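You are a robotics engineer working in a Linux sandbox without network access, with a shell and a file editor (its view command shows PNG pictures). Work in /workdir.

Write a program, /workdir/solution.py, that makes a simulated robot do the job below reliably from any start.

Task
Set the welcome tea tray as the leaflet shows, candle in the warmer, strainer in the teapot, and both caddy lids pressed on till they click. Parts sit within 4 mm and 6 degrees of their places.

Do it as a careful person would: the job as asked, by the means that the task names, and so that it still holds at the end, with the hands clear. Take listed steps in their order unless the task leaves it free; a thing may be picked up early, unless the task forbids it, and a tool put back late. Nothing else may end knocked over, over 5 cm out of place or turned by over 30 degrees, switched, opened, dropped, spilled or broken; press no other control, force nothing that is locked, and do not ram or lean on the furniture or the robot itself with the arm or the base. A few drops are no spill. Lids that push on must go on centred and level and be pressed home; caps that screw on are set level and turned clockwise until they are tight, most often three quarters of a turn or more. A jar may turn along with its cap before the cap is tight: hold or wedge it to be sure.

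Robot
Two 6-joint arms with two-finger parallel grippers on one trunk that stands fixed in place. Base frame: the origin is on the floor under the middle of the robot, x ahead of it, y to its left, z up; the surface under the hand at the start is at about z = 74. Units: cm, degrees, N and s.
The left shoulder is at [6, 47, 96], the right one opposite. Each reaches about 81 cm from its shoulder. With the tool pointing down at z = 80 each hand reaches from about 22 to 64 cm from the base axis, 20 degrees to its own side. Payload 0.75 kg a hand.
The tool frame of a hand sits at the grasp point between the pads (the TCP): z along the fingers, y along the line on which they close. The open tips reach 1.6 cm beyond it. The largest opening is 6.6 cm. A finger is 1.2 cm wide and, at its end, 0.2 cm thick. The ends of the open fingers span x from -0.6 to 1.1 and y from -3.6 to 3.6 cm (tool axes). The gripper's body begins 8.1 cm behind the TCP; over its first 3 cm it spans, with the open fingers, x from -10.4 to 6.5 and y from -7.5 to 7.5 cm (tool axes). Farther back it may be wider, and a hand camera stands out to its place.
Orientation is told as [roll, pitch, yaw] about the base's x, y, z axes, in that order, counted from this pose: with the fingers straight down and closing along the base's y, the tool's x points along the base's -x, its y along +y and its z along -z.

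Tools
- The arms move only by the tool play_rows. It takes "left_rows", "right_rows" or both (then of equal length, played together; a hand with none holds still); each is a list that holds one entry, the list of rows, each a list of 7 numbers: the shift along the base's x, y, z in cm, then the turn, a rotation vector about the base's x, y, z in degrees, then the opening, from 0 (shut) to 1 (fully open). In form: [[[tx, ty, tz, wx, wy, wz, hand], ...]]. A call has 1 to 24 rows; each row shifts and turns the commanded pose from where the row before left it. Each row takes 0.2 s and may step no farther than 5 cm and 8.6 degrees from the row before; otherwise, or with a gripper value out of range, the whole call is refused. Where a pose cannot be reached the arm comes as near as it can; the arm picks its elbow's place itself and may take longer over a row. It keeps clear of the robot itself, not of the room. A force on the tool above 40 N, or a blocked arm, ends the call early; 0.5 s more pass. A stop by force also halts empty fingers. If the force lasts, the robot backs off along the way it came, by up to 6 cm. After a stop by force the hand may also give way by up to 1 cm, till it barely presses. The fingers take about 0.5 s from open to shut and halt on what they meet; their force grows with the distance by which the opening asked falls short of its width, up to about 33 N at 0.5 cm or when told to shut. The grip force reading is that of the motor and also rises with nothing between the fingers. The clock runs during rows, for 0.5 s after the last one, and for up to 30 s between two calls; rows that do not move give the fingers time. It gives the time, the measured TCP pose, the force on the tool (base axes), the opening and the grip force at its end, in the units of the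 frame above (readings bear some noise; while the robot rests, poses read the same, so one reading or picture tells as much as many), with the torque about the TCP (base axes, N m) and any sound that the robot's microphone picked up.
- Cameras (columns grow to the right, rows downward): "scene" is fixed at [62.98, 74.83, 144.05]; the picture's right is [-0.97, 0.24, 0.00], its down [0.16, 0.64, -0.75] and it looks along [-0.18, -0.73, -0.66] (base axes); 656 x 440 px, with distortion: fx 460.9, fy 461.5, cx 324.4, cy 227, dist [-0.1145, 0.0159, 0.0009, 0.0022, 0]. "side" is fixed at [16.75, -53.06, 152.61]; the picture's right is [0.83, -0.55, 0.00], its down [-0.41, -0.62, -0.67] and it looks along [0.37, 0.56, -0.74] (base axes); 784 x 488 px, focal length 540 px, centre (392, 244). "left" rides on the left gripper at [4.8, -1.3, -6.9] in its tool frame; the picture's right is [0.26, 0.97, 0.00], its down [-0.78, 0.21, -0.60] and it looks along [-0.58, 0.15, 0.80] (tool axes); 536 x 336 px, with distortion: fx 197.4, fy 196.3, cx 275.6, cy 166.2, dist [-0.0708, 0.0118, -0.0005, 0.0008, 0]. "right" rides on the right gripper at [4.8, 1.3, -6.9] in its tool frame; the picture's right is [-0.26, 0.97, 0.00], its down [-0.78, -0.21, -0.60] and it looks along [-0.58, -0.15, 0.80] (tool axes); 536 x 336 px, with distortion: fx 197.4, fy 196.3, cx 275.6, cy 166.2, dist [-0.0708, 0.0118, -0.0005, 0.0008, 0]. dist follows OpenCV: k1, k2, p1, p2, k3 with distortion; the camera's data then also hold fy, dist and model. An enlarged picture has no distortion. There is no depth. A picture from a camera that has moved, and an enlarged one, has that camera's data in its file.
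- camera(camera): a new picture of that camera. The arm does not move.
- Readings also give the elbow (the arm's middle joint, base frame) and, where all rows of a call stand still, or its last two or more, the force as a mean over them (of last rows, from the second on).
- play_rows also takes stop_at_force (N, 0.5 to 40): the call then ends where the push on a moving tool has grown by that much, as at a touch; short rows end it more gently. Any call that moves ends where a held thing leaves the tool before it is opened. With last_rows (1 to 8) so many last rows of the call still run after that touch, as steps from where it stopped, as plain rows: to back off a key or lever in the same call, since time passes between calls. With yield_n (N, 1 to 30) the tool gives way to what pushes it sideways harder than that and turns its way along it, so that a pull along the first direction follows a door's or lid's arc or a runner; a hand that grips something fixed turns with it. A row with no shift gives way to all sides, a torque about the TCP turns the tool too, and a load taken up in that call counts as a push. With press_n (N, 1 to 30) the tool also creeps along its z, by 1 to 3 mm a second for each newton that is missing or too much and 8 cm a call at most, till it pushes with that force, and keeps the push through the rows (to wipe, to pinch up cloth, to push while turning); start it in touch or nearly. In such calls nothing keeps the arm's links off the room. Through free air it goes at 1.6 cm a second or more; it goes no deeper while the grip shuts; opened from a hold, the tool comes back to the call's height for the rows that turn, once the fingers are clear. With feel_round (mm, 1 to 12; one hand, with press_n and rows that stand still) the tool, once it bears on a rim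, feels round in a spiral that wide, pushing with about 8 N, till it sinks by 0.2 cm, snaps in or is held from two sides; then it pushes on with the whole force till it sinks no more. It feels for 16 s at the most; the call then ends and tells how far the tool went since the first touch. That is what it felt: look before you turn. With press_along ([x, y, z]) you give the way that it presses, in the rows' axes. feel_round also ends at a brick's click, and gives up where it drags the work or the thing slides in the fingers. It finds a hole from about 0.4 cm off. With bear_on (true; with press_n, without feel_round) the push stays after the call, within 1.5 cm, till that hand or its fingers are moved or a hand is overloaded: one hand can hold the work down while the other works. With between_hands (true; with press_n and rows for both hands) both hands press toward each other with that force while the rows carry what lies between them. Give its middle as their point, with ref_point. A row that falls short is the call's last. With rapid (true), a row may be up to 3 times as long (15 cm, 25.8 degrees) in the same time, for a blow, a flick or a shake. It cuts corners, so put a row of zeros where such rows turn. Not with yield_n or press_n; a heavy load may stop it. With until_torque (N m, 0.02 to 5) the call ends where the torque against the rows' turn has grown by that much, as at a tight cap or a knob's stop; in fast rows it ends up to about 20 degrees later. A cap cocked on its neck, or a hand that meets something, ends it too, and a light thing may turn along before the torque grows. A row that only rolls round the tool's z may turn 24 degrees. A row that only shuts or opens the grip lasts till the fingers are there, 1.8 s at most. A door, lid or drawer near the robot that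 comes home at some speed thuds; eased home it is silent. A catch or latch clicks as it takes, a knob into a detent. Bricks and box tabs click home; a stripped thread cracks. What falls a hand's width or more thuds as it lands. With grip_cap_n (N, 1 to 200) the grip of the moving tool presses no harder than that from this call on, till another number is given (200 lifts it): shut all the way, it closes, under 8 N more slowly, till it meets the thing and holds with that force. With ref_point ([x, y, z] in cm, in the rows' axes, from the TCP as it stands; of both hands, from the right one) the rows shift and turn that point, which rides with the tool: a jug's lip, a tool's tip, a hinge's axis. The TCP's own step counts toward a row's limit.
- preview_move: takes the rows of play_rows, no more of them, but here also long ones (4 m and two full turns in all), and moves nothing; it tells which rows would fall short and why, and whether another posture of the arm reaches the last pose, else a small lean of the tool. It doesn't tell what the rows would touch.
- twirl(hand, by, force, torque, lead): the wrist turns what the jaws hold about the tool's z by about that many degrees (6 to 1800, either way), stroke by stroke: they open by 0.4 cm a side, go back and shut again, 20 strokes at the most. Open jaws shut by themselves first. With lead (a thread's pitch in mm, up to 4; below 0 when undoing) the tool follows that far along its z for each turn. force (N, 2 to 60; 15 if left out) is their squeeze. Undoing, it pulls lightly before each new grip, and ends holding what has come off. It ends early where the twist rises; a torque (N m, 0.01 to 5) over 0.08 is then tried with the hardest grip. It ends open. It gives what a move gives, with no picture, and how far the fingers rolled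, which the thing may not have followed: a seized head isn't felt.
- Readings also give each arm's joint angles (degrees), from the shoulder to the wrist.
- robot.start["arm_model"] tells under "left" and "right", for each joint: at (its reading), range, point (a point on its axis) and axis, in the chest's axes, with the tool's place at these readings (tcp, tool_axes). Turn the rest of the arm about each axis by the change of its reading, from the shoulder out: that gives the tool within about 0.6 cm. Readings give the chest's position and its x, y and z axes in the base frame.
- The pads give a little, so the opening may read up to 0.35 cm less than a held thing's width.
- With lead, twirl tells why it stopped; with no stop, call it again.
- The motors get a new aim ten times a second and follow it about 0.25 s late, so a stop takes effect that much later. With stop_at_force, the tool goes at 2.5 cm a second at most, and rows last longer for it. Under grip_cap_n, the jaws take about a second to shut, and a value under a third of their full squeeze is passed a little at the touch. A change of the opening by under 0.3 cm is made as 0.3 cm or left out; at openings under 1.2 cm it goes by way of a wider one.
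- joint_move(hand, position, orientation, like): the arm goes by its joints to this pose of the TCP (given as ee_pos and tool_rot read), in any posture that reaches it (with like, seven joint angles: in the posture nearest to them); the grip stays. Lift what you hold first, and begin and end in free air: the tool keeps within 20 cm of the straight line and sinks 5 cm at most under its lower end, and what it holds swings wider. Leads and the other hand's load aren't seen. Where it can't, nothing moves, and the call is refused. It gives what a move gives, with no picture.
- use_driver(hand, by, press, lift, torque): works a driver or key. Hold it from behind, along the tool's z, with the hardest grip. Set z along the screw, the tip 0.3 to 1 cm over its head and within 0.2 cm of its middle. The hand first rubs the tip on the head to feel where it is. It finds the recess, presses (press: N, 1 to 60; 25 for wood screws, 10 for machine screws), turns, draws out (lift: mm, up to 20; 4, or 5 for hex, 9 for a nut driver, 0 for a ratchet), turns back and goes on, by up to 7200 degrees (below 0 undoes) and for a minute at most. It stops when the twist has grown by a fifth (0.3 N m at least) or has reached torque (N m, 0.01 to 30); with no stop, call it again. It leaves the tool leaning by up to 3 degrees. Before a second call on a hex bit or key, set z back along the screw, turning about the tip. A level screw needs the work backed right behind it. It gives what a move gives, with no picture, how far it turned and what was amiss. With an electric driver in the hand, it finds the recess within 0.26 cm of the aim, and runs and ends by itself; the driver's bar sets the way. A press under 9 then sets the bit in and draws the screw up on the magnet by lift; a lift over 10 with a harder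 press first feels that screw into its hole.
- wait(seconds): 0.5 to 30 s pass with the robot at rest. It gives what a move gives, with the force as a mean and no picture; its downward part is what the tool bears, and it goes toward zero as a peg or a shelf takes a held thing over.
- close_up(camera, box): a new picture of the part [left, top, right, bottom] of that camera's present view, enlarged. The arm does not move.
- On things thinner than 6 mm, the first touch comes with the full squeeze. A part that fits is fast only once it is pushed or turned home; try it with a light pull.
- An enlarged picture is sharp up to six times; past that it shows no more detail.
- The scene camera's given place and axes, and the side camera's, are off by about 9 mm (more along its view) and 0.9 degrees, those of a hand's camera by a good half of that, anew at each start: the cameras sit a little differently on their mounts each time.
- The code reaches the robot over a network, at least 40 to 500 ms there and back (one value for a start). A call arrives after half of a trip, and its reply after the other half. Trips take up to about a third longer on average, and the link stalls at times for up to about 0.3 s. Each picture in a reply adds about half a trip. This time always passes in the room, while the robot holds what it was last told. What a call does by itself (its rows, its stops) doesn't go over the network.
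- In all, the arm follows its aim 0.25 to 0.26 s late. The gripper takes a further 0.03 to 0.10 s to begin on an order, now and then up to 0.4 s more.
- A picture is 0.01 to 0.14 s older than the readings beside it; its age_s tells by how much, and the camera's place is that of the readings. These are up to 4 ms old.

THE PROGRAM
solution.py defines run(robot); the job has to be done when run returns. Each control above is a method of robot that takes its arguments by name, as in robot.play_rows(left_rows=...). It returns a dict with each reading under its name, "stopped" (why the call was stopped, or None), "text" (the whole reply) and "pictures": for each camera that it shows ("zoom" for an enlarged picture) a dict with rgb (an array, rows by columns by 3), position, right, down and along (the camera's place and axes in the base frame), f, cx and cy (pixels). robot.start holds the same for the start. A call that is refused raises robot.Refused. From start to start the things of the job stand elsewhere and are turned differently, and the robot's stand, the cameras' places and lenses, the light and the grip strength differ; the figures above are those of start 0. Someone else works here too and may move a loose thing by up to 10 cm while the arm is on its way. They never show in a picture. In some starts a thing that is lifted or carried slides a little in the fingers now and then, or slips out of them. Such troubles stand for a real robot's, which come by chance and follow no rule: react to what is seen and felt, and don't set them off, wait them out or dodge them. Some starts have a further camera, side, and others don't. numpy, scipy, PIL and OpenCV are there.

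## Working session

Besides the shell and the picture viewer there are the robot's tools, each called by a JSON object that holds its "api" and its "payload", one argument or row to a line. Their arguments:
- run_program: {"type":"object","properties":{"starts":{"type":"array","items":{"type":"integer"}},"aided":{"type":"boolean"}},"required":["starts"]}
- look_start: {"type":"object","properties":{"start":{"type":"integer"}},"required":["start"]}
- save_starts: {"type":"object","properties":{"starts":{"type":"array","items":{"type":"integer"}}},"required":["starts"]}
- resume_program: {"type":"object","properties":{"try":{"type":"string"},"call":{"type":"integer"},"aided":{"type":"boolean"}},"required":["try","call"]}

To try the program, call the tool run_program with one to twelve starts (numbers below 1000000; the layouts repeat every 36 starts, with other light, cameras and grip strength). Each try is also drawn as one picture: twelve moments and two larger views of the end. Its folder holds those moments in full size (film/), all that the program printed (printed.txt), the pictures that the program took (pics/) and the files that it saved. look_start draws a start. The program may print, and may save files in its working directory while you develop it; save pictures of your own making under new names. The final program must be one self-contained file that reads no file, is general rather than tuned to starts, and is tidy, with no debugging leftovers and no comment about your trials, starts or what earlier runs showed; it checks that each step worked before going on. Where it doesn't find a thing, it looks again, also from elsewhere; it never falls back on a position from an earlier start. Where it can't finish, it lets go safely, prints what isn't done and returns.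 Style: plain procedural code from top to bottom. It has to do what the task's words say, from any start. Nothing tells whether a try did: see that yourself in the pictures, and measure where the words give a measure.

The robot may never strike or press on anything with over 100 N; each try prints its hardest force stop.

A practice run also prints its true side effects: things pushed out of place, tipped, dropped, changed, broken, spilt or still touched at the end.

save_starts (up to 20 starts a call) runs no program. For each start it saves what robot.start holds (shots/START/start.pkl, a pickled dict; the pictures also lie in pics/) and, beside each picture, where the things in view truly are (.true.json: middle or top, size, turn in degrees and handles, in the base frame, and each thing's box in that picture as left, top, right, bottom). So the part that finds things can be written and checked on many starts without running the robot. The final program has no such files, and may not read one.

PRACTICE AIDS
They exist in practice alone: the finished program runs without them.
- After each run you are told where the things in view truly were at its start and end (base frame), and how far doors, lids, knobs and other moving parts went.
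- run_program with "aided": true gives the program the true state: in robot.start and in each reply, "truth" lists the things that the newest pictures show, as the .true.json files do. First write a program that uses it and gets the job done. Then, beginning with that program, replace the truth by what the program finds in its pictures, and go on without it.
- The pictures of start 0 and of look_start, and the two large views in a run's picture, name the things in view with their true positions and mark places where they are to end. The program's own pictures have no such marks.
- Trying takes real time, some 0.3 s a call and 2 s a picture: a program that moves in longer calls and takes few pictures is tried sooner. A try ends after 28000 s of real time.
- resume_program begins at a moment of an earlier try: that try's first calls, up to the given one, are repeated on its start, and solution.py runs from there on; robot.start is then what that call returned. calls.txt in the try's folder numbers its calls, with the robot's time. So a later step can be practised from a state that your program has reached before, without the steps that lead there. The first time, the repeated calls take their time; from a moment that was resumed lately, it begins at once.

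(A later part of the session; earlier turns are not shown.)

View /workdir/runs/027_start462/film.png

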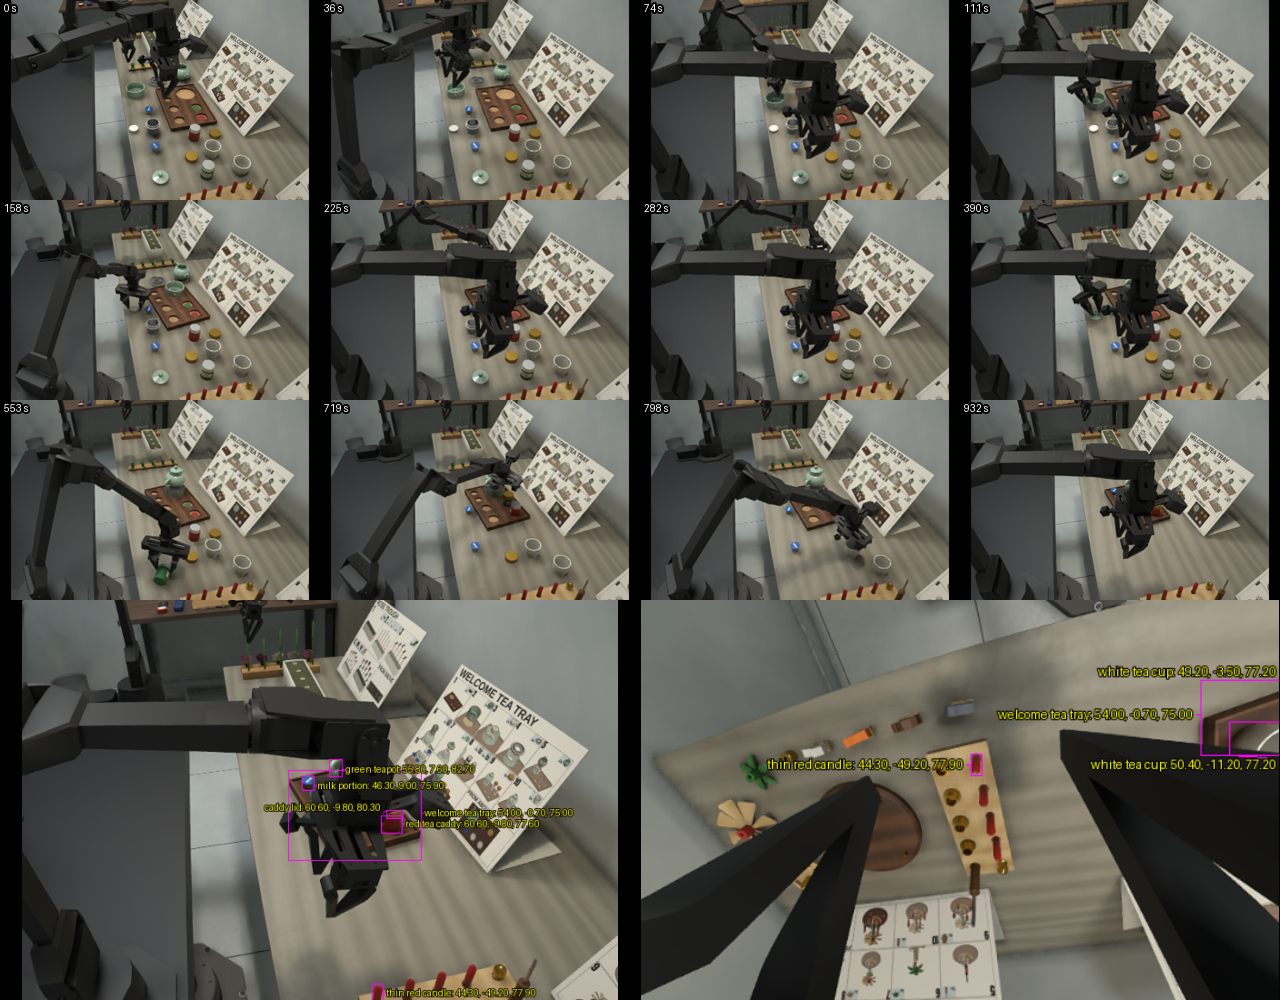

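View /workdir/runs/027_start466/film.png

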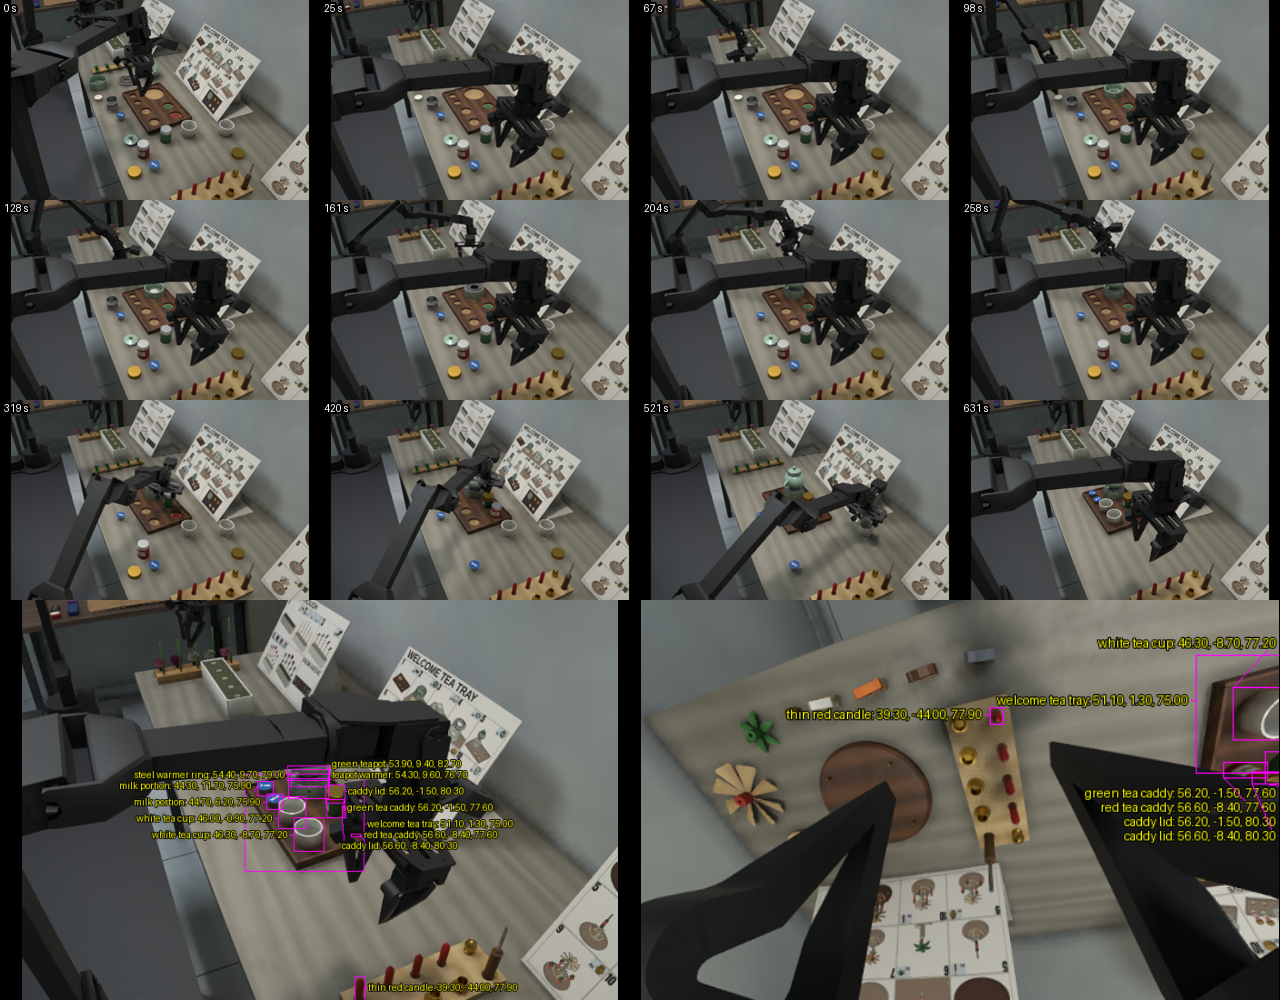

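```bash
cd /workdir && sed -n 1,420p solution.py
```

```text
"""Sets the welcome tea tray as the leaflet shows.

The hands' cameras first look round the table. Models of the parts are fitted to the edges in the pictures, which gives
the parts' poses and the arms' errors at once. Then the leaflet's steps follow in order: each part is taken, looked at
in the fingers, lowered into its place and looked at again, and the caddies' lids are pressed till they click. A part
that has been moved or has slipped out is looked for and taken anew.
"""
import collections
import functools
import itertools

import cv2
import numpy as np
from scipy.spatial.transform import Rotation

# Units: cm, degrees, N. Poses are 4 x 4 matrices in the base frame.

TABLE = 74.0
UP = np.array([0.0, 0.0, 1.0])


# ------------------------------------------------------------------ poses

def pose(R=np.eye(3), p=(0, 0, 0)):
    T = np.zeros(np.shape(R)[:-2] + (4, 4))
    T[..., :3, :3], T[..., :3, 3], T[..., 3, 3] = R, p, 1
    return T


def rot(axis, degrees):
    c, s = np.cos(np.radians(degrees)), np.sin(np.radians(degrees))
    i, j, k = (0, 1, 2) if axis == "z" else (2, 0, 1)
    R = np.zeros(np.shape(degrees) + (3, 3))
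    R[..., i, i], R[..., i, j], R[..., j, i], R[..., j, j], R[..., k, k] = c, -s, s, c, 1
    return R


def inverse(T):
    return pose(T[:3, :3].T, -T[:3, :3].T @ T[:3, 3])


def apply(T, points):
    """Points moved by one pose, or a list of points moved by each of several poses."""
    return points @ T[..., :3, :3].swapaxes(-1, -2) + (T[:3, 3] if T.ndim == 2 else T[..., None, :3, 3])


def nudged(T, step):
    """T shifted by step[:3] and turned about its own origin by the rotation vector step[3:]."""
    return pose(Rotation.from_rotvec(step[3:], degrees=True).as_matrix() @ T[:3, :3], T[:3, 3] + step[:3])


def difference(A, B):
    """The step that takes B to A."""
    return np.r_[A[:3, 3] - B[:3, 3], Rotation.from_matrix(A[:3, :3] @ B[:3, :3].T).as_rotvec(degrees=True)]


def unit(v):
    return v / (np.linalg.norm(v, axis=-1, keepdims=True) + 1e-12)


def heading(v):
    return np.degrees(np.arctan2(v[1], v[0]))


def lean(T):
    return np.degrees(np.arccos(np.clip(T[2, 2], -1, 1)))


def fallen(T):
    return lean(T) > 50


def upright(x, y, z=TABLE, yaw=0.0):
    return pose(rot("z", yaw), (x, y, z))


def shifted(T, shift):
    places = T[..., :3, 3] + shift
    return pose(np.broadcast_to(T[..., :3, :3], places.shape + (3,)), places)


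def raised(T, height):
    return shifted(T, np.multiply.outer(height, UP))


def levelled(T):
    """T turned about its origin, the shortest way, till its z points up."""
    turn = unit(np.cross(T[:3, 2], UP)) * lean(T)
    return nudged(T, np.r_[0, 0, 0, turn])


# ------------------------------------------------------------------ the parts

# Each thing's kind, by its name. The "lid" is the teapot's; a "cap" is a caddy's lid.
KINDS = {"tray": "tray", "warmer": "warmer", "candle": "candle", "ring": "ring", "teapot": "teapot",
         "strainer": "strainer", "lid": "lid", "green caddy": "caddy", "red caddy": "caddy",
         "cap 1": "cap", "cap 2": "cap", "cup 1": "cup", "cup 2": "cup", "milk 1": "milk", "milk 2": "milk"}
# Cross sections as (radius, height over the foot), from the foot's middle outward and up.
# A third number marks a corner that shows as a circle in pictures.
PROFILES = {
    "warmer": [(0, 0), (4.5, 0), (4.59, 0.08, 1), (4.59, 4.12, 1), (4.53, 4.2), (4.24, 4.2, 1), (4.22, 4.1),
               (4.22, 0.8, 1), (2.02, 0.8, 1), (2.0, 0.4, 1), (0, 0.4)],
    "candle": [(0, 0), (1.82, 0), (1.89, 0.05, 1), (1.89, 1.6, 1), (0, 1.6)],
    "ring": [(3.9, 0), (4.1, 0), (4.1, 0.7), (4.6, 0.7), (4.6, 0.87, 1), (3.35, 0.87, 1), (3.35, 1.7, 1),
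             (3.16, 1.7, 1), (3.1, 1.6), (3.1, 0.87, 1), (1.98, 0.87, 1), (1.98, 0.7), (3.9, 0.7)],
    "teapot": [(0, 0), (3.0, 0), (3.0, 0.8), (3.9, 1.5), (4.54, 2.5), (4.78, 3.6), (4.66, 4.75), (4.15, 5.82),
               (3.46, 6.65), (3.0, 6.93), (3.0, 7.4, 1), (2.56, 7.4, 1), (2.56, 6.5), (4.2, 3.6), (2.6, 1.0), (0, 1.0)],
    "strainer": [(0, 0), (2.25, 0), (2.35, 0.18, 1), (2.35, 4.0), (3.0, 4.0), (3.0, 4.18, 1), (2.46, 4.18),
                 (2.46, 5.0, 1), (2.19, 5.0, 1), (2.19, 0.2), (0, 0.2)],
    "lid": [(0, 0), (2.1, 0), (2.1, 0.7), (2.7, 0.7, 1), (2.7, 1.0, 1), (0.72, 1.6), (0.8, 2.8, 1), (0.5, 3.1, 1),
            (0, 3.1)],
    "caddy": [(0, 0), (2.12, 0), (2.19, 0.08, 1), (2.19, 4.74, 1), (2.08, 4.76), (2.02, 5.9), (1.97, 6.0, 1), (0, 6.0)],
    "cap": [(2.15, 0, 1), (2.35, 0, 1), (2.35, 1.46, 1), (2.21, 1.6, 1), (0, 1.6), (0, 1.4), (2.15, 1.4, 1)],
    "cup": [(0, 0), (2.0, 0), (2.09, 0.1, 1), (2.09, 1.05), (2.68, 1.96), (2.89, 5.2, 1), (2.59, 5.2, 1), (2.4, 2.2),
            (1.8, 1.3), (0, 1.3)],
    "milk": [(0, 0), (1.35, 0, 1), (1.7, 2.42), (1.82, 2.42), (1.82, 2.5, 1), (0, 2.5)],
}
# The teapot's handle and spout as tubes in its x-z plane: (x, z, radius). The handle points along x.
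TUBES = [[(4.3, 5.6, 0.5), (6.3, 5.9, 0.5), (7.4, 5.3, 0.5), (7.8, 4.2, 0.5), (7.3, 3.0, 0.5), (6.0, 2.4, 0.5),
          (4.4, 2.2, 0.5)],
         [(-4.4, 3.4, 0.9), (-6.0, 4.8, 0.68), (-6.7, 7.0, 0.45)]]

# How a thing may come to rest after a fall: the leans of its axis, on its side and on its head.
LEANS = {"cup": (86, 180), "strainer": (81, 180), "caddy": (90,), "milk": (79, 180), "candle": (90,), "cap": (90, 180),
         "lid": (136,)}

# The tray: x along its length, from the warmer's end to the caddies' end.
TRAY_HALF, TRAY_RIM, TRAY_TOP, TRAY_DECK, TRAY_FLOOR = (14.6, 10.1), 0.55, 2.1, 1.56, 0.82
RECESSES = {"warmer": (-8.0, 3.6, 4.68), "green caddy": (3.0, 5.0, 2.28), "red caddy": (10.0, 5.0, 2.28),
            "cup 1": (2.0, -5.2, 2.19), "cup 2": (9.8, -5.2, 2.19),
            "milk 1": (-10.8, -6.2, 1.55), "milk 2": (-5.2, -6.2, 1.55)}
DOT = 1.62  # the radius of the coloured dots in the caddies' recesses
# For each place: what it is on, how high over that thing's foot, and how high the rim is that leads into it.
SEATS = {name: ("tray", TRAY_FLOOR, TRAY_DECK - TRAY_FLOOR) for name in RECESSES}
SEATS.update({"candle": ("warmer", 0.4, 0.4), "ring": ("warmer", 3.5, 0.7), "teapot": ("ring", 0.87, 0.83),
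              "strainer": ("teapot", 3.4, 4.0), "lid": ("strainer", 4.3, 0.7),
              "cap 1": ("green caddy", 4.75, 1.25), "cap 2": ("red caddy", 4.75, 1.25)})
# The leaflet's steps, by the places that they fill.
STEPS = [["warmer"], ["candle"], ["ring"], ["teapot"], ["strainer"], ["lid"], ["green caddy", "red caddy"],
         ["cap 1", "cap 2"], ["cup 1", "cup 2"], ["milk 1", "milk 2"]]
HANDLE_TURN = -60.0  # where the teapot's handle points, in the tray's frame
CLICK = 0.15  # a caddy's lid goes down by this much as it clicks
GRAIN = 0.04
# What counts as inside a thing: itself, also all below its overhangs, also its hollow.
BARE, ROOFED, SOLID = range(3)

# A finger in the tool frame. Cross sections: z, x from and to, inner and outer face beyond half the opening.
FINGER = np.array([(1.6, -0.12, 0.98, -0.05, 0.15), (-3.3, -1.95, 1.9, 0.4, 2.4), (-4.7, -2.6, 2.9, 0.55, 2.85),
                   (-7.2, -2.3, 2.3, 0.7, 2.85)])
# Its three edges that the hand's camera sees against the background.
FINGER_EDGES = np.array([[(-0.14, -0.08, 1.6), (-2.32, 0.52, -4.43)], [(0.76, 0.18, 1.6), (1.52, 1.72, -2.06)],
                         [(-0.1, -0.07, 1.6), (1.0, -0.06, 1.6)]])
# The rest of the hand as balls (x, y, z, radius): rail, motor, wrist, camera, and the box on its stalk.
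BALLS = np.array([(x, y, -8.4, 1.4) for x in (-1.7, 1.7) for y in np.linspace(-6.4, 6.4, 7)]
                 + [(-1.3, 0, -11.5, 3.2), (0, 0, -15.5, 3.2), (0, 0, -20, 4.0)]
                 + [(5.3, y, -8.1, 1.1) for y in (-1.3, 1.3)]
                 + [(x, y, z, 1.4) for x, z in ((-5.5, -12), (-8, -11.7), (-10.1, -10.8)) for y in (-1.1, 1.1)])
OPEN = 6.6


def section(kind):
    return np.array([corner[:2] for corner in PROFILES[kind]], float)


@functools.cache
def extent(kind):
    """Radius and height of the upright cylinder that holds the thing."""
    if kind == "tray":
        return float(np.hypot(*TRAY_HALF)), TRAY_TOP
    radius, height = section(kind).max(0)
    return (8.4 if kind == "teapot" else radius), height


def middle_of(thing):
    return apply(thing["pose"], UP * extent(thing["kind"])[1] / 2)


def span_of(thing):
    """How far the thing reaches from its middle: sideways, and upward."""
    radius, height = extent(thing["kind"])
    return (np.hypot(radius, height / 2),) * 2 if fallen(thing["pose"]) else (radius + 0.5, height / 2)


def resting(kind, place, slant, yaw):
    """The pose of a thing that leans toward the yaw and rests on a level, with its middle over the place."""
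    R = rot("z", yaw) @ rot("y", slant)
    depth = (section(kind) @ (np.sin(np.radians(slant)), -np.cos(np.radians(slant)))).max()
    return pose(R, place + depth * UP - R[..., 2] * (1, 1, 0) * extent(kind)[1] / 2)


def at_rest(thing):
    """The pose on the table into which a thing settles from where it is."""
    T, kind = thing["pose"], thing["kind"]
    if not fallen(T) or kind not in LEANS:
        return pose(levelled(T)[:3, :3], (*T[:2, 3], TABLE))
    nearest = min(LEANS[kind], key=lambda degrees: abs(degrees - lean(T)))
    return resting(kind, np.r_[middle_of(thing)[:2], TABLE], nearest, heading(T[:, 2]))


@functools.cache
def depth_table(kind, fill):
    """Signed distance to the surface, by height and radius, with a border of 1 cm."""
    size = np.ceil((section(kind).max(0) + 2) / GRAIN).astype(int)
    full = np.zeros(size[::-1], np.uint8)
    cv2.fillPoly(full, [np.round((section(kind) + (0, 1)) / GRAIN).astype(np.int32)], 1)
    table = (cv2.distanceTransform(1 - full, cv2.DIST_L2, 5) - cv2.distanceTransform(full, cv2.DIST_L2, 5)) * GRAIN
    for axis in range(fill):
        table = np.flip(np.minimum.accumulate(np.flip(table, axis), axis), axis)
    return table


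def tube_distance(tube, P):
    best = np.full(P.shape[:-1], np.inf)
    for (x0, z0, r0), (x1, z1, r1) in zip(tube, tube[1:]):
        dx, dz = P[..., 0] - x0, P[..., 2] - z0
        t = np.clip((dx * (x1 - x0) + dz * (z1 - z0)) / ((x1 - x0) ** 2 + (z1 - z0) ** 2), 0, 1)
        gap = np.sqrt((dx - t * (x1 - x0)) ** 2 + P[..., 1] ** 2 + (dz - t * (z1 - z0)) ** 2)
        best = np.minimum(best, gap - r0 - t * (r1 - r0))
    return best


def distance(kind, P, fill=BARE):
    """Signed distance from points in the thing's frame to its surface."""
    if kind == "tray":
        x, y, z = P[..., 0], P[..., 1], P[..., 2]
        out = np.maximum(abs(x) - TRAY_HALF[0], abs(y) - TRAY_HALF[1])
        hole = functools.reduce(np.maximum, [r - np.hypot(x - u, y - v) for u, v, r in RECESSES.values()])
        hollow = np.minimum(np.maximum(z - TRAY_DECK, np.minimum(hole, z - TRAY_FLOOR)), -out - TRAY_RIM)
        return np.maximum(np.maximum(out, z - TRAY_TOP), hollow)
    table = depth_table(kind, fill)
    r, z = np.hypot(P[..., 0], P[..., 1]) / GRAIN, (P[..., 2] + 1) / GRAIN
    i, j = np.clip(z, 0, table.shape[0] - 1), np.minimum(r, table.shape[1] - 1)
    gap = table[np.rint(i).astype(int), np.rint(j).astype(int)] + np.hypot(z - i, r - j) * GRAIN * 0.8
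    if kind == "teapot":
        for tube in TUBES:
            for floor in (-np.inf,) if fill == BARE else (-np.inf, 5.0, 6.8):
                gap = np.minimum(gap, tube_distance(tube, np.maximum(P, (-np.inf, -np.inf, floor))))
    return gap


def circle(x, y, z, radius, step):
    a = np.linspace(0, 2 * np.pi, int(np.clip(2 * np.pi * radius / step, 10, 110)), endpoint=False)
    return (np.c_[x + radius * np.cos(a), y + radius * np.sin(a), np.full(len(a), z)],
            np.c_[-np.sin(a), np.cos(a), np.zeros(len(a))])


def along(a, b, step):
    count = int(np.clip(np.linalg.norm(np.subtract(b, a)) / step, 1, 60))
    return a + np.outer((np.arange(count) + 0.5) / count, np.subtract(b, a))


def tray_edges(eye, step):
    parts = []
    for name, (u, v, r) in RECESSES.items():
        parts += [circle(u, v, TRAY_DECK, r, step), circle(u, v, TRAY_FLOOR, r, step)]
        if KINDS[name] == "caddy":
            parts.append(circle(u, v, TRAY_FLOOR + 0.02, DOT, step))
    corners = np.array([(1, 1), (-1, 1), (-1, -1), (1, -1), (1, 1)]) * TRAY_HALF
    for a, b in zip(corners, corners[1:]):
        facing = unit(a + b) @ (eye[:2] - a) > 0
        line = along(np.r_[a, 0 if facing else TRAY_TOP], np.r_[b, 0 if facing else TRAY_TOP], 1.5 * step)
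        parts.append((line, np.tile(unit(np.r_[b - a, 0]), (len(line), 1))))
    return parts


def round_edges(kind, eye, step):
    parts = [circle(0, 0, corner[1], corner[0], step) for corner in PROFILES[kind] if len(corner) == 3]
    points, reach, bearing = section(kind), np.hypot(eye[0], eye[1]), np.arctan2(eye[1], eye[0])
    top = points[:, 1].argmax()
    for k in range(1, top):
        a, b = points[k], points[k + 1]
        if b[1] - a[1] < 0.3:
            continue
        rz = along(a, b, step)
        slope = np.tile(unit(b - a), (len(rz), 1))
        if kind == "teapot" and 2 <= k <= top - 3:
            t = np.linalg.norm(rz - a, axis=1, keepdims=True) / np.linalg.norm(b - a)
            slope = unit((1 - t) * unit(b - points[k - 1]) + t * unit(points[k + 2] - a))
        cosine = (slope[:, 1] * rz[:, 0] - slope[:, 0] * (rz[:, 1] - eye[2])) / (slope[:, 1] * reach + 1e-9)
        rz, slope, cosine = (w[abs(cosine) < 0.98] for w in (rz, slope, cosine))
        for side in (-1, 1):
            c, s = np.cos(bearing + side * np.arccos(cosine)), np.sin(bearing + side * np.arccos(cosine))
            parts.append((np.c_[rz[:, 0] * c, rz[:, 0] * s, rz[:, 1]],
                          np.c_[slope[:, 0] * c, slope[:, 0] * s, slope[:, 1]]))
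    for tube in TUBES if kind == "teapot" else []:
        for a, b in zip(tube, tube[1:]):
            xzr = along(a, b, step)
            middle = np.c_[xzr[:, 0], np.zeros(len(xzr)), xzr[:, 1]]
            way = np.tile(unit(np.array([b[0] - a[0], 0, b[1] - a[1]])), (len(xzr), 1))
            across = unit(np.cross(way, middle - eye)) * xzr[:, 2:]
            parts += [(middle + across, way), (middle - across, way)]
    return parts


def finger_edges(step):
    parts = []
    for side in (-1, 1):
        for a, b in (FINGER_EDGES + (0, OPEN / 2, 0)) * (1, side, 1):
            line = along(a, b, step)
            parts.append((line, np.tile(unit(b - a), (len(line), 1))))
    return parts


def finger_sections(heights, width):
    """The corners of both fingers' cross sections at these heights: (finger, height, corner, xyz)."""
    x0, x1, y0, y1 = (np.interp(-heights, -FINGER[:, 0], FINGER[:, k]) for k in range(1, 5))
    corners = np.array([(x, y + width / 2, heights) for x, y in ((x0, y0), (x1, y0), (x1, y1), (x0, y1))])
    return np.array([corners.transpose(2, 0, 1) * (1, side, 1) for side in (-1, 1)])


# ------------------------------------------------------------------ pictures and edges
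# A thing is a dict with "name", "kind" and "pose". A view is a picture with the pose of its camera.

FAR = 500.0


def make_view(picture):
    axes = np.array([picture["right"], picture["down"], picture["along"]], float).T
    rgb = np.ascontiguousarray(picture["rgb"], np.uint8)
    read = pose(Rotation.from_matrix(axes).as_matrix(), picture["position"])
    return {"rgb": rgb, "read": read, "pose": read.copy(), "f": picture["f"],
            "scale": np.array([picture["f"], picture.get("fy") or picture["f"]]),
            "centre": np.array([picture["cx"], picture["cy"]]),
            "dist": np.zeros(5) if picture.get("dist") is None else np.array(picture["dist"], float),
            "log": cv2.GaussianBlur(np.log(rgb.astype(np.float32) + 25), (0, 0), 0.7),
            "fingers": np.full(rgb.shape[:2], FAR, np.float32)}


def to_pixels(view, local):
    """Pixels of points given in the camera's frame; far outside the picture where they are not in front."""
    depth = np.maximum(local[..., 2], 0.1)
    x, y = local[..., 0] / depth, local[..., 1] / depth
    k1, k2, p1, p2, k3 = view["dist"]
    r2 = np.minimum(x * x + y * y, 4.0)
    k = np.maximum(1 + r2 * (k1 + r2 * (k2 + r2 * k3)), 0.7)
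    bent = np.stack([x * k + 2 * p1 * x * y + p2 * (r2 + 2 * x * x),
                     y * k + 2 * p2 * x * y + p1 * (r2 + 2 * y * y)], -1)
    return bent * view["scale"] + view["centre"] - 0.5


def project(view, points):
    return to_pixels(view, apply(inverse(view["pose"]), points))


def in_picture(view, pixels, border=0):
    height, width = view["rgb"].shape[:2]
    return ((pixels[..., 0] >= border) & (pixels[..., 0] <= width - 1 - border)
            & (pixels[..., 1] >= border) & (pixels[..., 1] <= height - 1 - border))


def lookup(image, pixels):
    """Image values at an array of pixels."""
    flat = pixels.reshape(-1, 2).astype(np.float32)
    padded = np.zeros((len(flat) // 1024 + 1, 1024, 2), np.float32)
    padded.reshape(-1, 2)[:len(flat)] = flat
    values = cv2.remap(image, padded, None, cv2.INTER_LINEAR, borderMode=cv2.BORDER_REPLICATE)
    return values.reshape(padded.size // 2, -1)[:len(flat)].reshape(pixels.shape[:-1] + image.shape[2:])


def draw_fingers(view, mount, width):
    """Notes for each pixel of a hand's view how far away the finger is that shows there."""
    sections = apply(inverse(mount), finger_sections(np.linspace(1.6, -7.2, 23), width))
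    for piece in np.concatenate([sections[:, :-1], sections[:, 1:]], 2).swapaxes(0, 1).reshape(-1, 8, 3):
        if piece[:, 2].min() > 0.5:
            hull = cv2.convexHull(np.rint(to_pixels(view, piece)).astype(np.int32))
            cv2.fillConvexPoly(view["fingers"], hull, float(np.linalg.norm(piece, axis=1).mean() - 0.3))
    view["fingers"] = cv2.erode(view["fingers"], np.ones((7, 7), np.uint8))


def in_sight(view, points, pixels):
    """Which points lie in the picture and are not behind the fingers."""
    return in_picture(view, pixels, 1) & (lookup(view["fingers"], pixels)
                                          > np.linalg.norm(points - view["pose"][:3, 3], axis=-1))


def hidden(points, eye, things):
    """Which of the points lie behind one of the things, seen from the eye."""
    ways, lengths = unit(eye - points), np.linalg.norm(eye - points, axis=1)
    blocked = np.zeros(len(points), bool)
    for thing in things:
        radius, height = extent(thing["kind"])
        back = inverse(thing["pose"])
        P, W = apply(back, points), ways @ back[:3, :3].T
        middle = np.array([0, 0, height / 2])
        nearest = np.einsum("ij,ij->i", middle - P, W)
        half = radius ** 2 + height ** 2 / 4 - ((P + nearest[:, None] * W - middle) ** 2).sum(1)
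        half = np.sqrt(np.maximum(half, 0))
        t, end = np.maximum(nearest - half, 0.12), np.minimum(nearest + half, lengths)
        live = np.flatnonzero((t < end) & ~blocked)
        for _ in range(40):
            if not len(live):
                break
            gap = distance(thing["kind"], P[live] + t[live, None] * W[live])
            blocked[live[gap < -0.06]] = True
            t[live] += np.maximum(gap, 0.12)
            live = live[(gap >= -0.06) & (t[live] < end[live])]
    return blocked


def outline(view, thing, things, spacing=4.0):
    """The thing's edges that this view can see: points, and normals square to edge and line of sight."""
    eye, kind = view["pose"][:3, 3], thing["kind"]
    local_eye = apply(inverse(thing["pose"]), eye)
    step = spacing * max(np.linalg.norm(local_eye) - 2, 6) / view["f"]
    parts = (finger_edges(step) if kind == "fingers" else tray_edges(local_eye, step) if kind == "tray"
             else round_edges(kind, local_eye, step))
    points = apply(thing["pose"], np.vstack([p for p, _ in parts]))
    normals = np.cross(np.vstack([t for _, t in parts]) @ thing["pose"][:3, :3].T, unit(points - eye))
    keep = in_sight(view, points, project(view, points)) & (np.linalg.norm(normals, axis=1) > 0.25)
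    points, normals = points[keep], unit(normals[keep])
    if kind != "fingers" and len(points):
        keep = ~hidden(points, eye, [thing] + [other for other in things if other is not thing])
        points, normals = points[keep], normals[keep]
    return points, normals


def find_edges(view, points, normals, reach):
    """Searches across each edge point. Gives the best few offsets in pixels, their weights and a pixel's size."""
    depth = np.linalg.norm(points - view["pose"][:3, 3], axis=1, keepdims=True)
    pixels = project(view, points)
```

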